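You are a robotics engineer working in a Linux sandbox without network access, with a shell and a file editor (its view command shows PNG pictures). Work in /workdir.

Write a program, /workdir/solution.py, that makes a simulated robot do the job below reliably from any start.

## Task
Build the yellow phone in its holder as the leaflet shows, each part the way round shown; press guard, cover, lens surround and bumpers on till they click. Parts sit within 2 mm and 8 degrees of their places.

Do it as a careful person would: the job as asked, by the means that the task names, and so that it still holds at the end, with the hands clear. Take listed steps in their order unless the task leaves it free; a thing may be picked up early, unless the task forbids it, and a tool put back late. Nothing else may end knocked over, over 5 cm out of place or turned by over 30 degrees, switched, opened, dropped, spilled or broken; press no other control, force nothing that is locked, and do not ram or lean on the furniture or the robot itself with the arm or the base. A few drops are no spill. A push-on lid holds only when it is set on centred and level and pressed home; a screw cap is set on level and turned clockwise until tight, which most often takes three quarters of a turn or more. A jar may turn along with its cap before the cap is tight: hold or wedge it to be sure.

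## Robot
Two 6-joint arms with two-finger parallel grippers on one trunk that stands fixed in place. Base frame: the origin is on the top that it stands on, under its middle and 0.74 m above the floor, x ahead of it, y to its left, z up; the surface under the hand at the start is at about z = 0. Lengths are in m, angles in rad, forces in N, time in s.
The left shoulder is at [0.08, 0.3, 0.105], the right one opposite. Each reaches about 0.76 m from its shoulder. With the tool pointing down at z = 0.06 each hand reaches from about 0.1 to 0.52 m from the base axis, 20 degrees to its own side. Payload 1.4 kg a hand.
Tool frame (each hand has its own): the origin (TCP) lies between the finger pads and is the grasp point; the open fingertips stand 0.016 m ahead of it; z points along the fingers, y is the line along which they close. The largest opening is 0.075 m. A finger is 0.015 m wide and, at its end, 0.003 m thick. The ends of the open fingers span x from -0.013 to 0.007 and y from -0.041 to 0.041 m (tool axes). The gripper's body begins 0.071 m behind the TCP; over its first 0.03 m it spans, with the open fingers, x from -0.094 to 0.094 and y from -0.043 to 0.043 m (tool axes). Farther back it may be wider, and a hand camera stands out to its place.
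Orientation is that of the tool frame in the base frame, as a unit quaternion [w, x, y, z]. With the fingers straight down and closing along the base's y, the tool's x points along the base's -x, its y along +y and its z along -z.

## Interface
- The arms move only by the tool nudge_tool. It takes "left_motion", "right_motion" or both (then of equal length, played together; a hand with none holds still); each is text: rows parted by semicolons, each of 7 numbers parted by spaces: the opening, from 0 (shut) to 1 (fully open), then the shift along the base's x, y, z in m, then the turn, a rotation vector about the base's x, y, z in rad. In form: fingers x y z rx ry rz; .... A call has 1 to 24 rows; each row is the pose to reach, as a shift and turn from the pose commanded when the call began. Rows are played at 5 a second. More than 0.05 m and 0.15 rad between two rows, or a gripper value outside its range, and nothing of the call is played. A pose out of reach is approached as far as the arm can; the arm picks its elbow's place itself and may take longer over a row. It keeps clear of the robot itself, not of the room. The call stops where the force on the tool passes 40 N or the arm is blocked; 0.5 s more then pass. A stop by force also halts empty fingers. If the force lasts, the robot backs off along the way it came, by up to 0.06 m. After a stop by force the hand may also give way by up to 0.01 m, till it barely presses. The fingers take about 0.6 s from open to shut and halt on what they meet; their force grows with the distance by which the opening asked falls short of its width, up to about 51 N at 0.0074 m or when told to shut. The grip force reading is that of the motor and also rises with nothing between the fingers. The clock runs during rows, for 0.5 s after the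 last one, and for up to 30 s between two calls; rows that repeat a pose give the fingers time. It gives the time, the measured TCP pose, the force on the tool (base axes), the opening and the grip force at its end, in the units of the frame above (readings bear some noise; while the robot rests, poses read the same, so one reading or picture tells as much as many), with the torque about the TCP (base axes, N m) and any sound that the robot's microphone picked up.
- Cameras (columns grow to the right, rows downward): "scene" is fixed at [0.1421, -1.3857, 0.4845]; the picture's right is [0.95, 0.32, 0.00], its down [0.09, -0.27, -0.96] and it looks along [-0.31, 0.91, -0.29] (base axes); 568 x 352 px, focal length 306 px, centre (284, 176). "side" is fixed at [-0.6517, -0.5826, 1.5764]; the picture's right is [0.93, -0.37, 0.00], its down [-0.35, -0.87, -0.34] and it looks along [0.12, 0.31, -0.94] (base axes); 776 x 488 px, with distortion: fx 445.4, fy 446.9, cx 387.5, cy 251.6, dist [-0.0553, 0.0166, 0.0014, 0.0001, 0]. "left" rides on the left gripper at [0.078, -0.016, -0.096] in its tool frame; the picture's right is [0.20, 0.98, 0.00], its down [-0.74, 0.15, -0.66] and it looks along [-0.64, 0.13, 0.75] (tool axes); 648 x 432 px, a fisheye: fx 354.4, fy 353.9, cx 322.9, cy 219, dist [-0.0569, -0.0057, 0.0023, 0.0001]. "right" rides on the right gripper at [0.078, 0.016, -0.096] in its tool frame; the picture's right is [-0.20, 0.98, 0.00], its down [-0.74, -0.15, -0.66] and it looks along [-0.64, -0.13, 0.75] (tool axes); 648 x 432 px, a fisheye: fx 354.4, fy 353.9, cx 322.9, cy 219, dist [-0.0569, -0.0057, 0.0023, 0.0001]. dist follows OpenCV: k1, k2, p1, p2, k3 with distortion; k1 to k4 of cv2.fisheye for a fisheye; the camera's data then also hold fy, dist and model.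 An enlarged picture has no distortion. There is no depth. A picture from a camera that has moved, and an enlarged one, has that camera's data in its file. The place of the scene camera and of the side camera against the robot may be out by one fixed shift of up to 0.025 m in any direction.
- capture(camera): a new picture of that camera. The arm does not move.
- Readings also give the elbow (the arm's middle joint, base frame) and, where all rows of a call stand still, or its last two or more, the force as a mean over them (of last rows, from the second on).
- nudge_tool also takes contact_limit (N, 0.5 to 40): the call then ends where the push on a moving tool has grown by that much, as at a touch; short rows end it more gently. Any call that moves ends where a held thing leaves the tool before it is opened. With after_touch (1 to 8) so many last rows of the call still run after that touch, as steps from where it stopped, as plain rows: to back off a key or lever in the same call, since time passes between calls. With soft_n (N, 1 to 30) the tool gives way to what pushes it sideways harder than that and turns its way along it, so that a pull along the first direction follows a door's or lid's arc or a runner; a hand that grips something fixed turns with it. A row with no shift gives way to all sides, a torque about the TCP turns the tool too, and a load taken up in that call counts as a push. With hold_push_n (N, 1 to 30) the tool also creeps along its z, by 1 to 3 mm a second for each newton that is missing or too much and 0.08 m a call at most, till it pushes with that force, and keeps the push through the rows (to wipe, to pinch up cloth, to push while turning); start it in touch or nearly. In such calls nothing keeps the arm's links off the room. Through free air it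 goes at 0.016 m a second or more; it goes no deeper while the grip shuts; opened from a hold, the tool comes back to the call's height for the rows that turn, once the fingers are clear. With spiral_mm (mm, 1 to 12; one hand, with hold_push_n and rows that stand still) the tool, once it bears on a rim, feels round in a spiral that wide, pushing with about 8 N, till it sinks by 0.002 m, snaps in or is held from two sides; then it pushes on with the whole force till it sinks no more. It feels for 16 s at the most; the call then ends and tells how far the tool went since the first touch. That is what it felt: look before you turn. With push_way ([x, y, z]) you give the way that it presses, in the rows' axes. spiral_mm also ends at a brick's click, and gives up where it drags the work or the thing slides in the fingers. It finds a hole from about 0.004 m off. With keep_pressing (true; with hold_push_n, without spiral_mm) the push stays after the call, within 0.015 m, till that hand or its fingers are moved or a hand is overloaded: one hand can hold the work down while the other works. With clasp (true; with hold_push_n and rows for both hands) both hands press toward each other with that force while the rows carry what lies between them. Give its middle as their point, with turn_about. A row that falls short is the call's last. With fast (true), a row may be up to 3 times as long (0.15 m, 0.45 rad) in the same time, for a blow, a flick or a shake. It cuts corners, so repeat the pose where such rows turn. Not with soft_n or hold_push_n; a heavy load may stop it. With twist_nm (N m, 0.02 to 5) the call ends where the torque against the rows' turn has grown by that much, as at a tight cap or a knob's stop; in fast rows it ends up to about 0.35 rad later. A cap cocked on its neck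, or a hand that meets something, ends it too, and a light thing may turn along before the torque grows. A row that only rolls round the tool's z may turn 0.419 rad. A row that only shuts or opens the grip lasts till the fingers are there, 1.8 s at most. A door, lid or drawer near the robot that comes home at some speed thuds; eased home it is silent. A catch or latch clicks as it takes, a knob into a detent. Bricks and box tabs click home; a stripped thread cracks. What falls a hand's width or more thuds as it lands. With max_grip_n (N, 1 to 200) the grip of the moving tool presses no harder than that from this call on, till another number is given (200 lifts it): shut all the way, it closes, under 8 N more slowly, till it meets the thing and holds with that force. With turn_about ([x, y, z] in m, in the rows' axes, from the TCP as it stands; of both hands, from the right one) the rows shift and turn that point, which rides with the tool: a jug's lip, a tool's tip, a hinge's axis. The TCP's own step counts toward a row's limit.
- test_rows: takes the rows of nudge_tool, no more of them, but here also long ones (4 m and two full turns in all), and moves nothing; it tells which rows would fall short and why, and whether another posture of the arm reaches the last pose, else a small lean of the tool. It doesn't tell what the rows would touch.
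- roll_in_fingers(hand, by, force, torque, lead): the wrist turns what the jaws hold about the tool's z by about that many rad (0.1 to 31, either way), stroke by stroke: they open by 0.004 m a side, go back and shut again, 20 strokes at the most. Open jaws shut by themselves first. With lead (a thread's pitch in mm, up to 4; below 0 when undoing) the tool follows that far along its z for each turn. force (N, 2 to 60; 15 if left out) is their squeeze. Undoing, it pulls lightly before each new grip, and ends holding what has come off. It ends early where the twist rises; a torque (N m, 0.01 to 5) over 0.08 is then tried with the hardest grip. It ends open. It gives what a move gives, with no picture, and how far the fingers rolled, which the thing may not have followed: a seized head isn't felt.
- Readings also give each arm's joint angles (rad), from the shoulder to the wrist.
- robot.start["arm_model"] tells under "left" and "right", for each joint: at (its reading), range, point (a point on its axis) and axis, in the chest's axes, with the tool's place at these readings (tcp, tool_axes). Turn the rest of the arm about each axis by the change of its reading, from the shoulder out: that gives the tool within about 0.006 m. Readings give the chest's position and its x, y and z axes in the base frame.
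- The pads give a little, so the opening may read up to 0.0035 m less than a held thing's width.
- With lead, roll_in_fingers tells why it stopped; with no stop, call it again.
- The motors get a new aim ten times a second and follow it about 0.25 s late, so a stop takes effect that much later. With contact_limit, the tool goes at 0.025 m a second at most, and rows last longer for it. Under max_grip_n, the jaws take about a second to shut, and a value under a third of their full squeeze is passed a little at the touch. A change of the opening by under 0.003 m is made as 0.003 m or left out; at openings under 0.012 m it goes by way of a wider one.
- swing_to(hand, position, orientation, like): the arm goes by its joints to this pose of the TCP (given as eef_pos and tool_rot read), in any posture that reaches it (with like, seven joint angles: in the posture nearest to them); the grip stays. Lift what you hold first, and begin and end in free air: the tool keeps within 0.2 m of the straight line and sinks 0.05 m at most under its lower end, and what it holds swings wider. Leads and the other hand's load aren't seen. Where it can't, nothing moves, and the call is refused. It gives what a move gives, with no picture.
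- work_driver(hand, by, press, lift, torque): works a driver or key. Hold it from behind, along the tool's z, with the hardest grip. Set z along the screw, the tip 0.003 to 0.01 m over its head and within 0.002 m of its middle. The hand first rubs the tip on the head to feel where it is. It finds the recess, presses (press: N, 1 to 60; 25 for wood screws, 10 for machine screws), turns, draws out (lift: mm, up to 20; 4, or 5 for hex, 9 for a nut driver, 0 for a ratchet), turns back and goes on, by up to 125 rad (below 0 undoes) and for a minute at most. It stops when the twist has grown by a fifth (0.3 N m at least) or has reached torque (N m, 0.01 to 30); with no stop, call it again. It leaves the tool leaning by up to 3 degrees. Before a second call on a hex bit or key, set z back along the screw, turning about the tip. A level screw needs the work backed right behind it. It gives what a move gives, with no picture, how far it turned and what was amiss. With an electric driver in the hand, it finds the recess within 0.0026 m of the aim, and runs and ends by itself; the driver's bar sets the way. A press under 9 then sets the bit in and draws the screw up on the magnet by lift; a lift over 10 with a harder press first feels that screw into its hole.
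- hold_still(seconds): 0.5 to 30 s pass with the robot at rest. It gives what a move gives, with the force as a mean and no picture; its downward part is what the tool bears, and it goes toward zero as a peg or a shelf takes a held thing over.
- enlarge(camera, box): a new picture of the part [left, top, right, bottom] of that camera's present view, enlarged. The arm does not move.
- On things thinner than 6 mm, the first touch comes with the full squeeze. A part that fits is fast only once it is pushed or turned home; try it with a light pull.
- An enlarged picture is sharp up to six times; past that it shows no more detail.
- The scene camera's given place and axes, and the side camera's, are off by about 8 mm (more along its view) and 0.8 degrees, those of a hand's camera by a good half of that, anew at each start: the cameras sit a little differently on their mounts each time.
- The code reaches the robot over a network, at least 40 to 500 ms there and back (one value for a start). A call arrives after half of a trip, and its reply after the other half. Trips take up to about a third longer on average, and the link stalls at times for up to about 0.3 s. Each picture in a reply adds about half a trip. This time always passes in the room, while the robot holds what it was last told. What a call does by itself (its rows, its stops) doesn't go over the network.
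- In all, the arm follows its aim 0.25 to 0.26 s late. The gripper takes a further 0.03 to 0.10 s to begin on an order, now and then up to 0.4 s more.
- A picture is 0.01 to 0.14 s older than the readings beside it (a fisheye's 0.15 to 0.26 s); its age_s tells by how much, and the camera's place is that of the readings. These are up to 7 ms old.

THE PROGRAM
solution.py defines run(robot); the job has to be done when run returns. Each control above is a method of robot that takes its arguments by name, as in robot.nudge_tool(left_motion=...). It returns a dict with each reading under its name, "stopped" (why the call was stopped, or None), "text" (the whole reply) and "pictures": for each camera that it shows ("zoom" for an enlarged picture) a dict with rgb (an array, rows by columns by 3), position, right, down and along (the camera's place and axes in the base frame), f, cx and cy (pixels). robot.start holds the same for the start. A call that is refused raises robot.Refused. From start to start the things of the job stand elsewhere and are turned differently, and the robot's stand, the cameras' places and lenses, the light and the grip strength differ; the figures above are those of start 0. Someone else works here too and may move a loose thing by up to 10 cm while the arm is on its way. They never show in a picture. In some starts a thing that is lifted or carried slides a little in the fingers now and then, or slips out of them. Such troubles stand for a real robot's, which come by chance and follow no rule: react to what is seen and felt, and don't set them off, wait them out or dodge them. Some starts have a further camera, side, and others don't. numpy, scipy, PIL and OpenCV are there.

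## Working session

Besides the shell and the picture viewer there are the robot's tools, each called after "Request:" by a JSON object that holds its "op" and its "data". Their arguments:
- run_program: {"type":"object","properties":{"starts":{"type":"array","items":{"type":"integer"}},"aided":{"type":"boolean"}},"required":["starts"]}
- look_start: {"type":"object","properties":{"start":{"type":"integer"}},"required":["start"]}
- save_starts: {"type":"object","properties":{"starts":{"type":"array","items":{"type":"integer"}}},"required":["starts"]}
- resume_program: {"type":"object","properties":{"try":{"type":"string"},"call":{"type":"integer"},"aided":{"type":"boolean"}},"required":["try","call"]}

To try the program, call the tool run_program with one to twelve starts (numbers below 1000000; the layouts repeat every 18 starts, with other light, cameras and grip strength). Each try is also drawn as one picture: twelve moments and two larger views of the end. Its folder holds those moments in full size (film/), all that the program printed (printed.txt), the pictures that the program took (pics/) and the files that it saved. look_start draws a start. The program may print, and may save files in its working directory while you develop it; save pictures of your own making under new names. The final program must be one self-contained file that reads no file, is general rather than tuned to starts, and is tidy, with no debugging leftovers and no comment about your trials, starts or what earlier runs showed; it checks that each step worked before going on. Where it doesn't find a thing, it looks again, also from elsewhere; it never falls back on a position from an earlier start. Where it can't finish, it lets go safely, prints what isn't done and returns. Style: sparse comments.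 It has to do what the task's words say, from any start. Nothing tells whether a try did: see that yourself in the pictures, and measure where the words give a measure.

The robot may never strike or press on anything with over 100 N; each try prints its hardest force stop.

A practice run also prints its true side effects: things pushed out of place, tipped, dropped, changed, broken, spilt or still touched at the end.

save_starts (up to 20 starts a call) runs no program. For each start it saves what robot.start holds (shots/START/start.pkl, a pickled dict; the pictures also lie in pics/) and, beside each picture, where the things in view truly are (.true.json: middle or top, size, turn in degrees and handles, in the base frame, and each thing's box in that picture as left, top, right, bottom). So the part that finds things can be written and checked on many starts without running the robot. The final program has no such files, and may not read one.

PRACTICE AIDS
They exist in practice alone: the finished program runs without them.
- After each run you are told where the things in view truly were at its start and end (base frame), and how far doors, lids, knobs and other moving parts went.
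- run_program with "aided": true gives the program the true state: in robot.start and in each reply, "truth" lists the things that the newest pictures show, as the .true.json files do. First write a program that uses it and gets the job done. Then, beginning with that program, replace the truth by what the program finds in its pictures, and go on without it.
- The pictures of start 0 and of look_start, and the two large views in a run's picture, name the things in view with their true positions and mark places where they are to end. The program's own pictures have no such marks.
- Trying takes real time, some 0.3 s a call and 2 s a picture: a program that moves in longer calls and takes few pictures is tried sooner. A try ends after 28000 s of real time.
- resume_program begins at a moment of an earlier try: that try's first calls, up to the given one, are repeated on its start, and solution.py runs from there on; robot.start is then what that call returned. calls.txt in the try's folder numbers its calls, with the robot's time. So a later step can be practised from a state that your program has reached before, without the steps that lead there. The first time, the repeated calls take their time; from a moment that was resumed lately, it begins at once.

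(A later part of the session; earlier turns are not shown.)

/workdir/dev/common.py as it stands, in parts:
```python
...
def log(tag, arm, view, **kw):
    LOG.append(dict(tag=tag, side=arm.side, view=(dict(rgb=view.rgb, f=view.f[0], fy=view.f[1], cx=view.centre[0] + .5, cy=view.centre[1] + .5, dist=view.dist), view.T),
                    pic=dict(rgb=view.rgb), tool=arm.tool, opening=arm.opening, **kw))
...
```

```bash
cd /workdir && cat src/e_arm.py src/f_locate.py
```

```text
TIP = pose(16 * Z)
OPEN = 75.0


def reading_pose(reply, side):
    w, x, y, z = reply[side + '_tool_rot']
    return pose(np.array(reply[side + '_eef_pos']) * 1000, Rotation.from_quat([x, y, z, w]).as_matrix()) @ TIP


class Chain:
    """The joints of one arm, as read. Works on stacks of postures too."""

    def __init__(self, start, side):
        m = {k: np.array(v) for k, v in start['arm_model'][side].items()}
        self.used = norm(m['axis']) > 0.5
        self.zero, self.limits = m['at'][self.used], m['range'][self.used]
        chest = np.array(start['chest position']) * 1000
        self.points, self.axes = m['point'][self.used] * 1000 + chest, unit(m['axis'][self.used])
        self.tool = pose(m['tcp'] * 1000 + chest, Rotation.from_matrix(m['tool_axes'].T).as_matrix()) @ TIP

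    def forward(self, q):
        """The tool's pose and its Jacobian."""
        T = pose(np.zeros(q.shape[:-1] + (3,)))
        axes, points = [], []
        for i, (axis, point) in enumerate(zip(self.axes, self.points)):
            axes.append(T[..., :3, :3] @ axis)
            points.append(T[..., :3, :3] @ point + T[..., :3, 3])
            R = turn(axis * (q[..., i:i + 1] - self.zero[i]))
            T = T @ pose(point - R @ point, R)
        T = T @ self.tool
        columns = [np.concatenate([np.cross(a, T[..., :3, 3] - p), a], -1) for a, p in zip(axes, points)]
        return T, np.stack(columns, -1)

    def inverse(self, T, q=None):
        """Joint angles for T, and whether they reach it."""
        if q is None:
            q = np.zeros(T.shape[:-2] + (6,)) + self.zero
            wrist = (T @ (inv(self.tool) @ np.r_[self.points[5], 1]))[..., :3] - self.points[0]
            bearing = np.arctan2(wrist[..., 1], wrist[..., 0])
            roll = np.arctan2(-T[..., 0, 1], T[..., 1, 1]) - bearing
            q[..., 0] = bearing * self.axes[0, 2]
            q[..., 5] = ((roll + np.pi) % (2 * np.pi) - np.pi) * np.sign(self.axes[5, 2])
        for _ in range(16):
            now, J = self.forward(q)
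            scale = np.array([1, 1, 1, 200, 200, 200])
            miss, J = gap(T, now) * scale, J * scale[:, None]
            if abs(miss).max() < 0.005:
                break
            Jt = np.swapaxes(J, -1, -2)
            step = np.linalg.solve(Jt @ J + 4 * np.eye(6), Jt @ miss[..., None])[..., 0]
            q = q + step * np.minimum(1, 0.4 / (abs(step).max(-1, keepdims=True) + 1e-9))
        return q, abs(miss).max(-1) < 0.1

    def margin(self, q):
        """The angle left to a joint's limit, to the stretched elbow or to the robot's own body."""
        T = self.forward(q)[0]
        hand = (T[..., None, :3, :] @ np.array([[0, 0, -20, 1], [94, 0, -105, 1], [-94, 0, -105, 1]])[..., None])[..., 0]
        room = np.minimum(norm(hand[..., :2] - self.points[0, :2]) - (120, 80, 80), norm(hand[..., :2]) - 120)
        room = np.maximum(room, hand[..., 2] - 200).min(-1)
        limits = np.minimum(q - self.limits[:, 0], self.limits[:, 1] - q).min(-1)
        return np.minimum(np.minimum(limits, room / 200), (q[..., 2] - 0.5) / 2)


class Arm:
    """One arm with its camera. Poses are true ones, in the work axes."""

    # Joint offsets, sag of the three pitch joints, the camera's turn on its mount, the base's shift.
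    DOUBT = np.r_[8 * DEG, [3 * DEG] * 5, [4 * DEG / 1000] * 3, [0.4 * DEG] * 3, 40, 40, 2]

    def __init__(self, robot, side):
        self.robot, self.side = robot, side
        self.chain = Chain(robot.start, side)
        self.lens = {k: v for k, v in robot.start['pictures'][side].items() if k != 'rgb'}
        self.lens_pose = inv(reading_pose(robot.start, side)) @ self.picture_pose(self.lens)
        self.base = pose()
        self.errors = np.zeros(len(self.DOUBT))
        self.sightings = []
        self.local = np.zeros(6)
        self.grip = OPEN
        self.note(robot.start)
        self.aim = self.read

    @staticmethod
    def picture_pose(p):
        return pose(p['position'] * 1000, Rotation.from_matrix(np.c_[p['right'], p['down'], p['along']]).as_matrix())

    def note(self, reply):
        self.reply = reply
        joints = np.array(reply[self.side + '_joint angles'])[self.chain.used]
        self.read = reading_pose(reply, self.side)
        # The joints give the orientation more finely than the rounded quaternion.
        self.read[:3, :3] = self.chain.forward(joints)[0][:3, :3]
        self.q = self.chain.inverse(self.read, joints)[0]
        self.opening = reply[self.side + '_opening'] * 1000
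        self.force = np.array(reply[self.side + '_ft_force'])

    def bend(self, q, errors):
        bend = np.zeros(q.shape) + errors[:6]
        bend[..., 1:4] += errors[6:9] * self.chain.forward(q)[1][..., 2, 1:4]
        return bend

    def true_pose(self, q, errors):
        return self.base @ pose(errors[12:]) @ self.chain.forward(q + self.bend(q, errors))[0]

    def mount(self, errors):
        return pose(R=turn(errors[9:12])) @ self.lens_pose

    @property
    def tool(self):
        return shifted(self.true_pose(self.q, self.errors), self.local[:3], self.local[3:])

    @property
    def camera(self):
        return self.tool @ self.mount(self.errors)

    def joints_for(self, T):
        """The readings at which the tool truly is at T, and their margin to the limits."""
        T = inv(self.base @ pose(self.errors[12:])) @ shifted(T, -self.local[:3], -self.local[3:])
        true, reached = self.chain.inverse(T)
        q = true - self.bend(true - self.bend(true, self.errors), self.errors)
        return q, np.where(reached, self.chain.margin(q), -9)

    def calibrate(self):
        """Fits the arm's errors to the camera poses that were seen."""
        q, seen, weights = (np.array(column) for column in zip(*self.sightings))

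        def misses(errors):
            tools = self.true_pose(q, errors)
            miss = weights @ gap(seen @ inv(self.mount(errors)), tools)[..., None]
            return np.r_[miss.ravel(), errors / self.DOUBT]

        self.errors = least_squares(misses, self.errors, x_scale=self.DOUBT, loss='soft_l1', f_scale=2.5).x

    def play(self, path, grip=None, **options):
        """Plays read poses as rows, and keeps track of what is commanded."""
        grips = np.broadcast_to(self.grip if grip is None else grip, len(path))
        steps = gap(np.array(path) @ inv(TIP), self.aim @ inv(TIP)) / [1000, 1000, 1000, 1, 1, 1]
        rows = ';'.join(' '.join(f'{v:.5f}' for v in (g / OPEN, *s)) for g, s in zip(grips, steps))
        self.note(self.robot.nudge_tool(**{self.side + '_motion': rows}, **options))
        self.aim, self.grip = path[-1], grips[-1]
        off = gap(self.aim, self.read)
        whole = not (self.reply['stopped'] or 'out of reach' in self.reply['text']
                     or norm(off[:3]) > 25 or norm(off[3:]) > 0.08)
        if not whole:
            self.aim = self.read
        return whole

    def reading_for(self, T):
        q, margin = self.joints_for(T)
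        if np.min(margin) < -0.02:
            raise Trouble(f'the {self.side} hand cannot reach {T[..., :3, 3].round()}')
        return self.chain.forward(q)[0]

    def line(self, T, grip=None, pace=30.0, rest=0, **options):
        """A short straight move."""
        step = gap(self.reading_for(T), self.aim)
        n = int(np.clip(np.ceil(max(norm(step[:3]) / pace, norm(step[3:]) / 0.12)), 1, 24 - rest))
        path = [shifted(self.aim, *(step * k / n).reshape(2, 3)) for k in range(1, n + 1)]
        return self.play(path + path[-1:] * rest, grip, **options)

    def travel(self, T, grip=None, rest=1, as_read=False):
        """A move by the joints that sinks no lower than its ends."""
        self.local = np.zeros(6)
        goal = T if as_read else self.reading_for(T)
        for _ in range(4):
            q0, q1 = self.chain.inverse(self.aim, self.q)[0], self.chain.inverse(goal)[0]
            ends = self.true_pose(np.array([q0, q1]), self.errors)[:, 2, 3]
            share = np.linspace(0, 1, 200)
            q = q0 + (q1 - q0) * share[:, None]
            path = self.chain.forward(q)[0]
            path[:, 2, 3] += ends[0] + (ends[1] - ends[0]) * share - self.true_pose(q, self.errors)[:, 2, 3]
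            steps = gap(path[1:] @ inv(TIP), path[:-1] @ inv(TIP))
            length = np.r_[0, np.cumsum(np.maximum(norm(steps[:, :3]) / 42, norm(steps[:, 3:]) / 0.13))]
            n = max(int(np.ceil(length[-1])), 1)
            rows = list(path[np.searchsorted(length, length[-1] * np.arange(1, n) / n)]) + [goal] * (1 + rest)
            if self.play(rows[:20], grip) and len(rows) <= 20:
                return
        raise Trouble(f'the {self.side} hand did not get to {T[:3, 3].round()}')

    def circle(self, T, radii, rise=0.6, grip=None, **options):
        """Goes round T at the given radii; dying circles free the joints from their friction."""
        middle = self.reading_for(T)
        angles = np.arange(len(radii)) * np.pi / 2
        ways = np.c_[np.cos(angles), np.sin(angles), rise * np.cos(angles + 1)] * np.array(radii)[:, None]
        return self.play([shifted(middle, way) for way in ways], grip, **options)

    def fingers(self, grip, **options):
        return self.play([self.aim] * 2, grip, **options)

    def look(self, point=None, radius=40.0):
        """A picture of the whole view, or an enlarged one of so many mm round a point."""
        if point is None:
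            return View(self.robot.capture(camera=self.side)['pictures'][self.side], self.camera)
        whole = View(self.lens, self.camera)
        size = np.array(self.robot.start['pictures'][self.side]['rgb'].shape[1::-1])
        half = np.clip(radius * whole.f[0] / norm(point - whole.eye), 54, 200)
        middle = np.clip(whole.project(np.asarray(point, float)), half, size - half)
        area = [int(v) for v in (*(middle - half), *(middle + half))]
        return View(self.robot.enlarge(camera=self.side, box=area)['pictures']['zoom'], self.camera)

    def hand_solids(self, tool=None, margin=0.5):
        return placed(finger_solids(self.opening, margin), self.tool if tool is None else tool)

    def find_fingers(self):
        """Sets the camera's place on the hand from a picture of the open fingers."""
        view = self.look(self.tool[:3, 3], 58)
        view.T = self.lens_pose
        points, tangents, outward = finger_edges(OPEN)

        def edges(T):
            return (apply(T, points), tangents @ T[:3, :3].T, outward @ T[:3, :3].T, np.ones(len(points)),
                    lambda inner, _, outer: (outer - inner).mean(-1) * (inner.max(-1) < 150))

        fits = [Fit(view, edges, pose(shift), [4, 4, 4] + [0.45 * DEG] * 3, (6, 4, 2, 1, 0.6, 0.4), pose())
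                for shift in (0 * X, 4 * X, -4 * X, 4 * Y, -4 * Y)]
        best = max(fits, key=lambda fit: fit.support)
        if best.support > 0.7:
            self.lens_pose = inv(best.T) @ self.lens_pose
        return best.support > 0.7

    def fit_rig(self, view, doubt, reaches, trust=(1, 0.2, 0), covered=False, others=()):
        """The tool's pose that puts the rim, the mat's edge and its grid where the view shows them."""
        tool, hand = view.T @ inv(self.mount(self.errors)), finger_solids(self.opening, 0.7)

        def edges(A):
            T = A @ inv(tool)
            eye = apply(inv(T), view.eye)
            sets = rim_edges(eye, covered), mat_edges(eye), GRID
            rows = np.vstack([np.c_[s, np.full(len(s), k)] for k, s in enumerate(sets) if trust[k]])
            points = apply(T, rows[:, :3])
            rows = rows[view.inside(view.project(points)) & (unit(points - view.eye) @ view.T[:3, 2] > 0.65)]
            rows = rows[~hidden(rows[:, :3], eye, placed(hand, inv(T) @ tool) + list(others))]
            normals, kind = rows[:, 3:6] @ T[:3, :3].T, rows[:, 6].astype(int)
            return (apply(T, rows[:, :3]), np.cross(T[:3, 2], normals), normals, np.array(trust)[kind],
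                    rig_contrast(kind))

        fit = Fit(view, edges, tool, doubt, reaches, grain=0.2 if trust[2] else 0)
        fit.T = tool @ inv(fit.T) @ tool
        return fit

    def note_sighting(self, fit):
        """Adds a pose that was seen to the calibration."""
        play = np.diag([0.6, 0.6, 0.4, 0.12 * DEG, 0.12 * DEG, 0.12 * DEG]) ** 2
        seen = inv(fit.information + np.diag([1e-4] * 3 + [1] * 3))
        self.sightings.append((self.q, fit.T @ self.mount(self.errors), np.linalg.cholesky(inv(play + seen)).T))
        self.calibrate()


def find_phone(arm):
    """Candidates for the phone's pose in the present axes, from the yellow ring in a wide view."""
    view = arm.look()
    mm = 2.0
    colours, points, seen = view.from_above(arm.tool[:3, 3] * (1, 1, 0) + Z * RIM, (700, 700), mm)
    yellow = np.clip(yellowness(colours) / 60 - 0.5, 0, 1) * seen
    yellow = cv2.GaussianBlur(yellow.astype(np.float32), (0, 0), 1.2)
    grid = np.stack(np.mgrid[-45:46, -45:46, :1], -1).reshape(-1, 3) * mm
    found = []
    for yaw in np.arange(-90, 90, 6) * DEG:
        depth = clearance(grid @ turn(Z * yaw), [OUTER.planes()[:-2]]).reshape(91, 91)
        ring, beside = abs(depth + 2) < 4, (depth < -10) | (abs(depth - 12) < 4)
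        match = cv2.filter2D(yellow, -1, ring / ring.sum() - beside / beside.sum(), borderType=cv2.BORDER_CONSTANT)
        cell = np.unravel_index(match.argmax(), match.shape)
        found.append((match.max(), pose(points[cell] * (1, 1, 0), turn(Z * yaw))))
    return view, [T for _, T in sorted(found, key=lambda f: -f[0])[:4]]


def facing(arm, point, height, roll=0.0, leans=(0, 0.2, -0.25, 0.4, -0.5, 0.6, 0.8)):
    """A tool pose that points at the point from that far, leaning no more than the reach needs."""
    way = point - apply(arm.base, arm.chain.points[0])
    bearing = turn(Z * np.arctan2(way[1], way[0]))
    R = bearing @ turn(-Y * np.array(leans)[:, None]) @ turn(Z * roll) @ DOWN
    poses = pose(point - R[:, :, 2] * height, R)
    good = np.flatnonzero(arm.joints_for(poses)[1] > 0.08)
    return poses[good[0]] if len(good) else None


def park(arm):
    out = 1 if arm.side == 'left' else -1
    arm.travel(pose((240, 420 * out, 140), turn(Z * 0.6 * out) @ DOWN), rest=0, as_read=True)


def settle_in(arm):
    """Finds the phone, and learns where the arm, its camera and its fingers truly are."""
    out = 1 if arm.side == 'left' else -1
    reaches = (12, 8, 5, 3, 1.5, 1, 0.7)
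    fingers_found = False
    for x, y, yaw in ((270, 110, -0.65), (300, 250, -0.2), (200, 20, -1.0), (380, 150, -0.4)) * 2:
        arm.travel(pose((x, y * out, 130), turn(Z * yaw * out) @ DOWN), OPEN)
        fingers_found = fingers_found or arm.find_fingers()
        view, candidates = find_phone(arm)
        fits = []
        for T in candidates:
            arm.base = inv(T)
            view.T = arm.camera
            fits.append((arm.fit_rig(view, [15] * 3 + [4 * DEG] * 3, reaches), arm.base))
        fit, arm.base = max(fits, key=lambda f: f[0].count)
        if fingers_found and fit.support > 0.7 and fit.count > 150:
            break
        arm.base = pose()
    else:
        raise Trouble(f'the {arm.side} hand did not find the phone')
    whole = fit.T @ inv(arm.read)
    spin = turn(Z * np.arctan2(whole[1, 0], whole[0, 0]))
    arm.base = pose((fit.T[:3, 3] - spin @ arm.read[:3, 3]) * (1, 1, 0), spin)
    arm.note_sighting(fit)
    for y, height, roll, lean in ((30, 50, 0, 0.45), (40, 50, 1.2, 0), (40, 45, 0, 0), (20, 55, -1.2, 0)):
        T = facing(arm, np.array([0, y * out, RIM]), height, roll, lean + np.array([0, 0.2, 0.4]))
        if T is not None:
            arm.travel(T)
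            fit = arm.fit_rig(arm.look(), [6] * 3 + [1.5 * DEG] * 3, reaches)
            if fit.support > 0.7:
                arm.note_sighting(fit)
```

```bash
cd /workdir && cat src/g_parts.py dev/common.py dev/e8.py dev/off.py dev/t6.py dev/lsheet.py dev/crop.py
```

```text
DARK, SLATE, SILVER, MIRROR, PALE, WHITE, RED, ORANGE, AMBER, GOLD, GREEN, NAVY = range(1, 13)
COVER_TOP = LEDGE + 3
STUDS = [(23.6 * i, 60 * j) for j in (1, -1) for i in (1, -1)]


class Kind:
    """A kind of part. Its own axes are those it has in the phone, from the middle of its underside."""

    def __init__(self, name, places, symmetry, blocks, clicks=False):
        self.name, self.symmetry, self.clicks = name, symmetry, clicks
        self.places = [pose(p) for p in places]
        self.body = blocks[0]
        self.size = np.r_[2 * self.body.half, max(b.z[1] for b in blocks)]
        self.radius = norm(self.body.half)
        self.shape = Shape(blocks, step=np.clip(self.radius / 16, 0.6, 1.5), patch=np.clip(self.radius / 7, 1.1, 2.6))
        self.corners = np.array([(x, y, z) for x in (-0.5, 0.5) for y in (-0.5, 0.5) for z in (0, 1)]) * self.size


def disc(diameter, z, colour, **more):
    return Block((diameter, diameter), z, colour, corner=diameter / 2, **more)


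LOGIC = Kind('logic board', [(0, 34.43, FLOOR)], 1, [
    Block((54.6, 25), (0, 1.2), GREEN, corner=1),
    Block((22, 23), (1.2, 3), SILVER, at=(15.2, 0), side=MIRROR), Block((6, 22.8), (1.2, 3), DARK, at=(-22, 0)),
    Block((12.6, 12.6), (1.2, 3), DARK, at=(-4.8, 5)), Block((8, 8), (1.2, 3), DARK, at=(-8, -7.5))])
BLUE = Kind('blue camera', [(-8.75, 56.95, FLOOR)], 4, [
    Block((12, 12), (0, 6.4), NAVY, bevel=0.3), disc(8.4, (6.4, 8.1), DARK, bevel=0.2)])
LARGE = Kind('large camera', [(7.27, 56.95, FLOOR)], 4, [
    Block((15, 15), (0, 5.8), SILVER, bevel=0.3, side=MIRROR), disc(11.1, (5.8, 7.5), DARK, bevel=0.2)])
EARPIECE = Kind('earpiece', [(-22.21, 56.95, FLOOR)], 2, [
    Block((10, 15), (0, 5.55), RED, bevel=0.3), Block((5.1, 10.1), (5.55, 5.55), DARK, corner=2.55)])
SELFIE = Kind('selfie camera', [(22.27, 56.95, FLOOR)], 4, [
    Block((10, 10), (0, 5.65), AMBER, bevel=0.3), Block((7.5, 7.5), (5.65, 6.1), GOLD)])
PORT = Kind('port board', [(0, -53.59, FLOOR)], 1, [
    Block((16, 21), (0, 1.05), GREEN, corner=1), Block((12, 4), (1.05, 3), DARK, at=(0, 6.5)),
    Block((8.7, 7.2), (1.05, 4.05), SILVER, at=(0, -6.2), corner=1.2, bevel=0.8, side=MIRROR)])
SPEAKER = Kind('loudspeaker', [(18.88, -53.59, FLOOR)], 2, [
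    Block((16.4, 21), (0, 7.1), DARK, bevel=0.4), Block((10.1, 14.1), (7.1, 7.1), PALE, corner=2)])
MOTOR = Kind('vibration motor', [(-19.01, -53.59, FLOOR)], 2, [
    Block((9, 16), (0, 5.35), SILVER, bevel=0.4, side=MIRROR), Block((8.8, 5.1), (5.35, 5.35), WHITE)])
GUARD = Kind('guard', [(0, 34.43, PARTITION)], 2, [Block((55, 28.1), (0, 3.5), WHITE, corner=1.6)] + [
    Block((2.35, 16), (3.5, 3.5), MIRROR, at=(x, 0), corner=1.17) for x in (-15, -5, 5, 15)], clicks=True)
BATTERY = Kind('battery', [(0, -10.55, FLOOR)], 1, [
    Block((54.6, 60), (0, 7.6), DARK, bevel=0.3), Block((54, 6.7), (7.6, 7.6), ORANGE, at=(0, 26.35))])
COVER = Kind('cover', [(0, 0, LEDGE)], 1, [
    Block((59.4, 133.9), (0, 3), SLATE, corner=5.3), Block((28, 13), (3, 5), DARK, at=(0, 55.1), corner=3)] + [
    disc(4.9, (3, 5), SILVER, at=at, bevel=0.4) for at in STUDS], clicks=True)
SURROUND = Kind('lens surround', [(0, 55.1, COVER_TOP)], 2, [
    Block((33.9, 18.8), (0, 3.45), SILVER, corner=5.3, side=MIRROR),
    Block((28.9, 13.8), (0, 3.45), None, corner=3.3, hollow=True)], clicks=True)
BUMPER = Kind('bumper', [(*at, COVER_TOP) for at in STUDS], 0, [
    disc(10.45, (0, 4.95), ORANGE), disc(8.2, (4.95, 5.8), ORANGE, bevel=0.3)], clicks=True)
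ORDER = [LOGIC, BLUE, LARGE, EARPIECE, SELFIE, PORT, SPEAKER, MOTOR, GUARD, BATTERY, COVER, SURROUND] + [BUMPER] * 4
KINDS = list(dict.fromkeys(ORDER))


import pickle, time
np.set_printoptions(precision=2, suppress=True, linewidth=220)
LOG = []
def log(tag, arm, view, **kw):
    LOG.append(dict(tag=tag, side=arm.side, view=(dict(rgb=view.rgb, f=view.f[0], fy=view.f[1], cx=view.centre[0] + .5, cy=view.centre[1] + .5, dist=view.dist), view.T),
                    pic=dict(rgb=view.rgb), tool=arm.tool, opening=arm.opening, **kw))
def dump():
    pickle.dump(LOG, open('log.pkl', 'wb'))
TRACE = open('trace.txt', 'w')
def trace(*a):
    print(*a, file=TRACE, flush=True)
_play = Arm.play
def _traced_play(self, path, grip=None, **options):
    whole = _play(self, path, grip, **options)
    off = gap(path[-1], self.read)
    trace(self.reply['clock'], self.side[0], len(path), 'rows', options or '', 'at', self.tool[:3, 3], 'off', off[:3], off[3:] / DEG, 'F', self.force, 'op %.1f' % self.opening,
          'gf', self.reply[self.side + '_grasp_force'], 'q', self.q, '' if whole else 'BROKEN', [l for l in self.reply['text'].split('\n') if not l.startswith(('left_', 'right_', 'chest', 'clock'))])
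    return whole
Arm.play = _traced_play
TRUTH = {}
def note_truth(reply):
    for t in reply.get('truth') or []:
        key = t['name'] + (str(np.round(t.get('centre', t.get('middle', [0, 0]))[:2], 2)) if 'bumper' in t['name'] else '')
        TRUTH[key] = t

_look = Arm.look
def wrap_truth(robot):
    note_truth(robot.start)
    for name in ('capture', 'enlarge'):
        def f(_f=getattr(robot, name), **kw):
            r = _f(**kw); note_truth(r); return r
        setattr(robot, name, f)
def run(robot):
    wrap_truth(robot)
    arms = {s: Arm(robot, s) for s in ('left', 'right')}
    for a in arms.values(): park(a)
    try:
      for s, a in arms.items():
        out = 1 if s == 'left' else -1
        settle_in(a)
        tiles = [(-105, 0), (25, 0)] * (out == 1) + [(155, 0)] * (out == -1) + [(155, 140), (25, 140), (-105, 140), (-105, 280), (25, 280), (155, 280)]
        for x, y in tiles:
            P = np.array([x, y * out, 9.])
            T = facing(a, P, 150)
            if T is None: print('no view', P); continue
            a.travel(T)
            v = a.look(P, 110)
            fit = a.fit_rig(v, [3, 3, 2.5] + [0.5 * DEG] * 3, (7, 4, 2, 1, 0.7), (1, 0.3, 0.6))
            g = gap(fit.T, a.tool)
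            trace('tile', P, '%.2f' % fit.support, fit.count, g[:3], g[3:] / DEG)
            if fit.count > 60: a.note_sighting(fit)
            v.T = fit.T @ a.mount(a.errors)
            log('tile', a, v, P=P); LOG[-1]['tool'] = fit.T
        F = np.array(TRUTH['yellow phone frame']['centre']) * (1000, 1000, 0)
        for t in list(TRUTH.values()):
            if 'centre' not in t or t.get('tilt', 0) < 10 or t['centre'][2] < 0 or max(t['size']) > 0.07: continue
            P = np.array(t['centre']) * 1000 - F
            if P[1] * out < 0: continue
            for roll, lean in ((0, 0.1), (1.2, 0.1), (-1.2, 0.3), (0, .5)):
                T = facing(a, P, 45, roll, lean + np.array([0, 0.2, 0.4]))
                if T is None or (P[0] > 150 and roll < 0): continue
                a.travel(T); v = a.look(P, 50)
                fit = a.fit_rig(v, [2, 2, 1.5] + [0.3 * DEG] * 3, (4, 2, 1, 0.5), (1, 0.3, 1)); v.T = fit.T @ a.mount(a.errors)
                log(t['name'], a, v, P=P); LOG[-1]['tool'] = fit.T
        park(a)
    finally:
        dump(); pickle.dump(TRUTH, open('truth.pkl', 'wb'))
import sys,pickle,glob,time; sys.path.insert(0,'/workdir')
from lib import *
np.set_printoptions(precision=2,suppress=True,linewidth=200)
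NAMES={'logic':LOGIC,'blue camera':BLUE,'large':LARGE,'earpiece':EARPIECE,'selfie':SELFIE,'port':PORT,'loudsp':SPEAKER,'motor':MOTOR,'guard':GUARD,'battery':BATTERY,'back cover':COVER,'surround':SURROUND,'bumper':BUMPER}
def truth(d):
    T=pickle.load(open(d+'/truth.pkl','rb')); F=np.array(T['yellow phone frame']['centre'])*(1000,1000,0); out=[]
    for t in T.values():
        for k,kind in NAMES.items():
            if k in t['name'] and 'centre' in t and t['centre'][2]>0:
                c=np.array(t['centre'])*1000-F; z=t['foot_top_z'][0]*1000
                out.append((kind,pose((c[0],c[1],z),turn(Z*(t['yaw']+90)*DEG)),t['tilt'],c))
    return out
from off import *
data=[]
for d in sorted(glob.glob('runs/013_*')):
    L=pickle.load(open(d+'/log.pkl','rb')); tr=truth(d)
    for i,l in enumerate(L):
        if l['tag']!='tile': continue
        v=View(*l['view']); hand=placed(finger_solids(75,1),l['tool'])
        im,P,seen=v.from_above(l['P'],(200,200),3); P=P.reshape(-1,3); c=im.reshape(-1,3); ok=seen.ravel()&~hidden(P,v.eye,hand)
        dm=clearance(P,[MAT.planes()[:-2]]); mat=c[ok&(dm<-5)]; tab=c[ok&(dm>8)&(P[:,0]<185)]
        m=np.median(mat,0); t=np.median(tab,0) if len(tab)>50 else np.full(3,np.nan)
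        if i%4==0: print(d[-7:],l['side'],m,t,np.log(m/m[1])[[0,2]],np.log(t/t[1])[[0,2]])
        data.append((d,l['side'],i,0,mat[::20],None)); data.append((d,l['side'],i,13,tab[::10],None))
        for kind,T,tilt,c in tr:
            if tilt>3 or not v.inside(v.project(T[:3,3]),20) or hidden(T[None,:3,3],v.eye,hand)[0]: continue
            def edges(T):
                a=kind.shape.visible_edges(T,v.eye,hand); return a[0],a[1],a[2],np.where(a[3],1,.5),lambda i,m,o:norm(i-o)
            f=Fit(v,edges,T,[1.5,1.5,.3,.2*DEG,.2*DEG,2*DEG],(1.5,1,.7))
            if f.support<.55: continue
            p,a,col,up=kind.shape.visible_faces(f.T,v.eye,hand); uv=v.project(p); k=v.inside(uv)&(a>0.3*a.max())
            rgb=sample(v.smooth(.7),uv[None])[0]
            for cc in set(col[k]):
                for top in (0,1):
                    s=k&(col==cc)&((up>.5)==top)
                    if s.any(): data.append((d,l['side'],i,cc,rgb[s][::max(1,s.sum()//40)],(kind.name,top)))
pickle.dump(data,open('dev/colours.pkl','wb'))
import cv2,numpy as np,pickle,sys
L=pickle.load(open(sys.argv[1]+'/log.pkl','rb')); cols=int(sys.argv[2]); S=int(sys.argv[3]); a=[]
for i in map(int,sys.argv[4:]):
    im=L[i]['pic']['rgb'][::-1,::-1,::-1]; k=S/max(im.shape[:2]); im=cv2.resize(im,None,fx=k,fy=k,interpolation=cv2.INTER_AREA)
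    c=np.zeros((S,S,3),np.uint8); c[:im.shape[0],:im.shape[1]]=im[:S,:S]
    cv2.putText(c,'%d %s'%(i,L[i]['tag']),(4,14),0,0.5,(0,255,255),1); a.append(c)
while len(a)%cols: a.append(a[0]*0)
cv2.imwrite('/workdir/pics/a.jpg',np.vstack([np.hstack(a[i:i+cols]) for i in range(0,len(a),cols)]),[1,88])
import cv2,numpy as np,pickle,sys
L=pickle.load(open(sys.argv[1]+'/log.pkl','rb')); cols=int(sys.argv[2]); S=int(sys.argv[3]); a=[]
for w in sys.argv[4:]:
    i,*c=w.split(':'); i=int(i); im=L[i]['pic']['rgb'][::-1,::-1,::-1]
    if c:
        h=int(c[0]); u,v=(int(c[1]),int(c[2])) if len(c)>1 else (324,324); im=im[max(v-h,0):v+h,max(u-h,0):u+h]
    k=S/max(im.shape[:2]); im=cv2.resize(im,None,fx=k,fy=k,interpolation=cv2.INTER_AREA if k<1 else cv2.INTER_CUBIC)
    c=np.zeros((S,S,3),np.uint8); c[:im.shape[0],:im.shape[1]]=im[:S,:S]
    cv2.putText(c,'%d %s'%(i,L[i]['tag']),(4,14),0,0.5,(0,255,255),1); a.append(c)
while len(a)%cols: a.append(a[0]*0)
cv2.imwrite('/workdir/pics/a.jpg',np.vstack([np.hstack(a[i:i+cols]) for i in range(0,len(a),cols)]),[1,88])
```

```bash
cd /workdir && python3 dev/t6.py && python3 -c "
import pickle
L=pickle.load(open('runs/013_start16/log.pkl','rb'))
print([(i,l['tag'],l['side'][0],tuple(l['P'][:2].round())) for i,l in enumerate(L)])
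" && python3 dev/lsheet.py runs/013_start16 4 440 0 1 2 3 4 5 6 7 8 9 10 11; cat runs/013_start16/printed.txt | head -30; ls runs/013_start16
```

```text
start12 left [ 59.06 121.87 165.87] [224.95 216.49 190.29] [-0.72  0.31] [ 0.04 -0.13]
start12 left [ 54.32 117.79 167.33] [192.86 185.45 164.86] [-0.77  0.35] [ 0.04 -0.12]
start12 right [ 56.32 121.42 171.33] [nan nan nan] [-0.77  0.34] [nan nan]
start12 right [ 53.55 119.4  169.93] [147.37 131.65  97.01] [-0.8   0.35] [ 0.11 -0.31]
start14 left [ 58.9  118.16 161.47] [211.38 196.22 174.24] [-0.7   0.31] [ 0.07 -0.12]
start14 left [ 61.91 129.22 182.29] [207.2  191.37 171.05] [-0.74  0.34] [ 0.08 -0.11]
start14 right [ 57.96 126.74 182.09] [150.97 147.48 129.94] [-0.78  0.36] [ 0.02 -0.13]
start14 right [ 64.09 144.43 206.12] [175.48 162.59 139.26] [-0.81  0.36] [ 0.08 -0.15]
start15 left [ 43.04  92.21 131.73] [164.74 156.93 139.38] [-0.76  0.36] [ 0.05 -0.12]
start15 left [ 41.29  91.63 134.08] [139.83 132.46 118.61] [-0.8   0.38] [ 0.05 -0.11]
start15 right [40.59 63.52 89.65] [125.03 122.82 105.74] [-0.45  0.34] [ 0.02 -0.15]
start15 right [ 45.03 105.71 154.8 ] [129.4  127.5  111.21] [-0.85  0.38] [ 0.01 -0.14]
start16 left [ 63.58 126.42 161.64] [199.5  184.73 152.14] [-0.69  0.25] [ 0.08 -0.19]
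start16 left [ 55.06 115.58 153.82] [198.52 184.   154.11] [-0.74  0.29] [ 0.08 -0.18]
start16 right [ 67.68 143.29 192.89] [204.38 192.98 163.65] [-0.75  0.3 ] [ 0.06 -0.16]
_start6 left [ 56.49 121.61 174.86] [208.73 208.85 191.54] [-0.77  0.36] [-0.   -0.09]
_start6 left [ 52.2  119.78 177.31] [179.89 179.55 166.32] [-0.83  0.39] [ 0.   -0.08]
_start6 right [ 52.18 116.44 173.91] [133.35 130.93 116.87] [-0.8  0.4] [ 0.02 -0.11]
_start6 right [ 52.22 119.37 176.09] [138.9  133.84 118.62] [-0.83  0.39] [ 0.04 -0.12]
[(0, 'tile', 'l', (np.float64(-105.0), np.float64(0.0))), (1, 'tile', 'l', (np.float64(25.0), np.float64(0.0))), (2, 'tile', 'l', (np.float64(155.0), np.float64(140.0))), (3, 'tile', 'l', (np.float64(25.0), np.float64(140.0))), (4, 'tile', 'l', (np.float64(-105.0), np.float64(140.0))), (5, 'tile', 'l', (np.float64(-105.0), np.float64(280.0))), (6, 'tile', 'l', (np.float64(25.0), np.float64(280.0))), (7, 'tile', 'l', (np.float64(155.0), np.float64(280.0))), (8, 'blue camera module', 'l', (np.float64(192.0), np.float64(1.0))), (9, 'tile', 'r', (np.float64(155.0), np.float64(0.0))), (10, 'tile', 'r', (np.float64(155.0), np.float64(-140.0))), (11, 'tile', 'r', (np.float64(25.0), np.float64(-140.0))), (12, 'tile', 'r', (np.float64(-105.0), np.float64(-140.0))), (13, 'tile', 'r', (np.float64(-105.0), np.float64(-280.0))), (14, 'tile', 'r', (np.float64(25.0), np.float64(-280.0))), (15, 'tile', 'r', (np.float64(155.0), np.float64(-280.0))), (16, 'large camera module', 'r', (np.float64(174.0), np.float64(-32.0))), (17, 'large camera module', 'r', (np.float64(174.0), np.float64(-32.0))), (18, 'large camera module', 'r', (np.float64(174.0), np.float64(-32.0)))]
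calls.txt
film
film.png
log.pkl
pics
printed.txt
solution.py
trace.txt
truth.pkl
```

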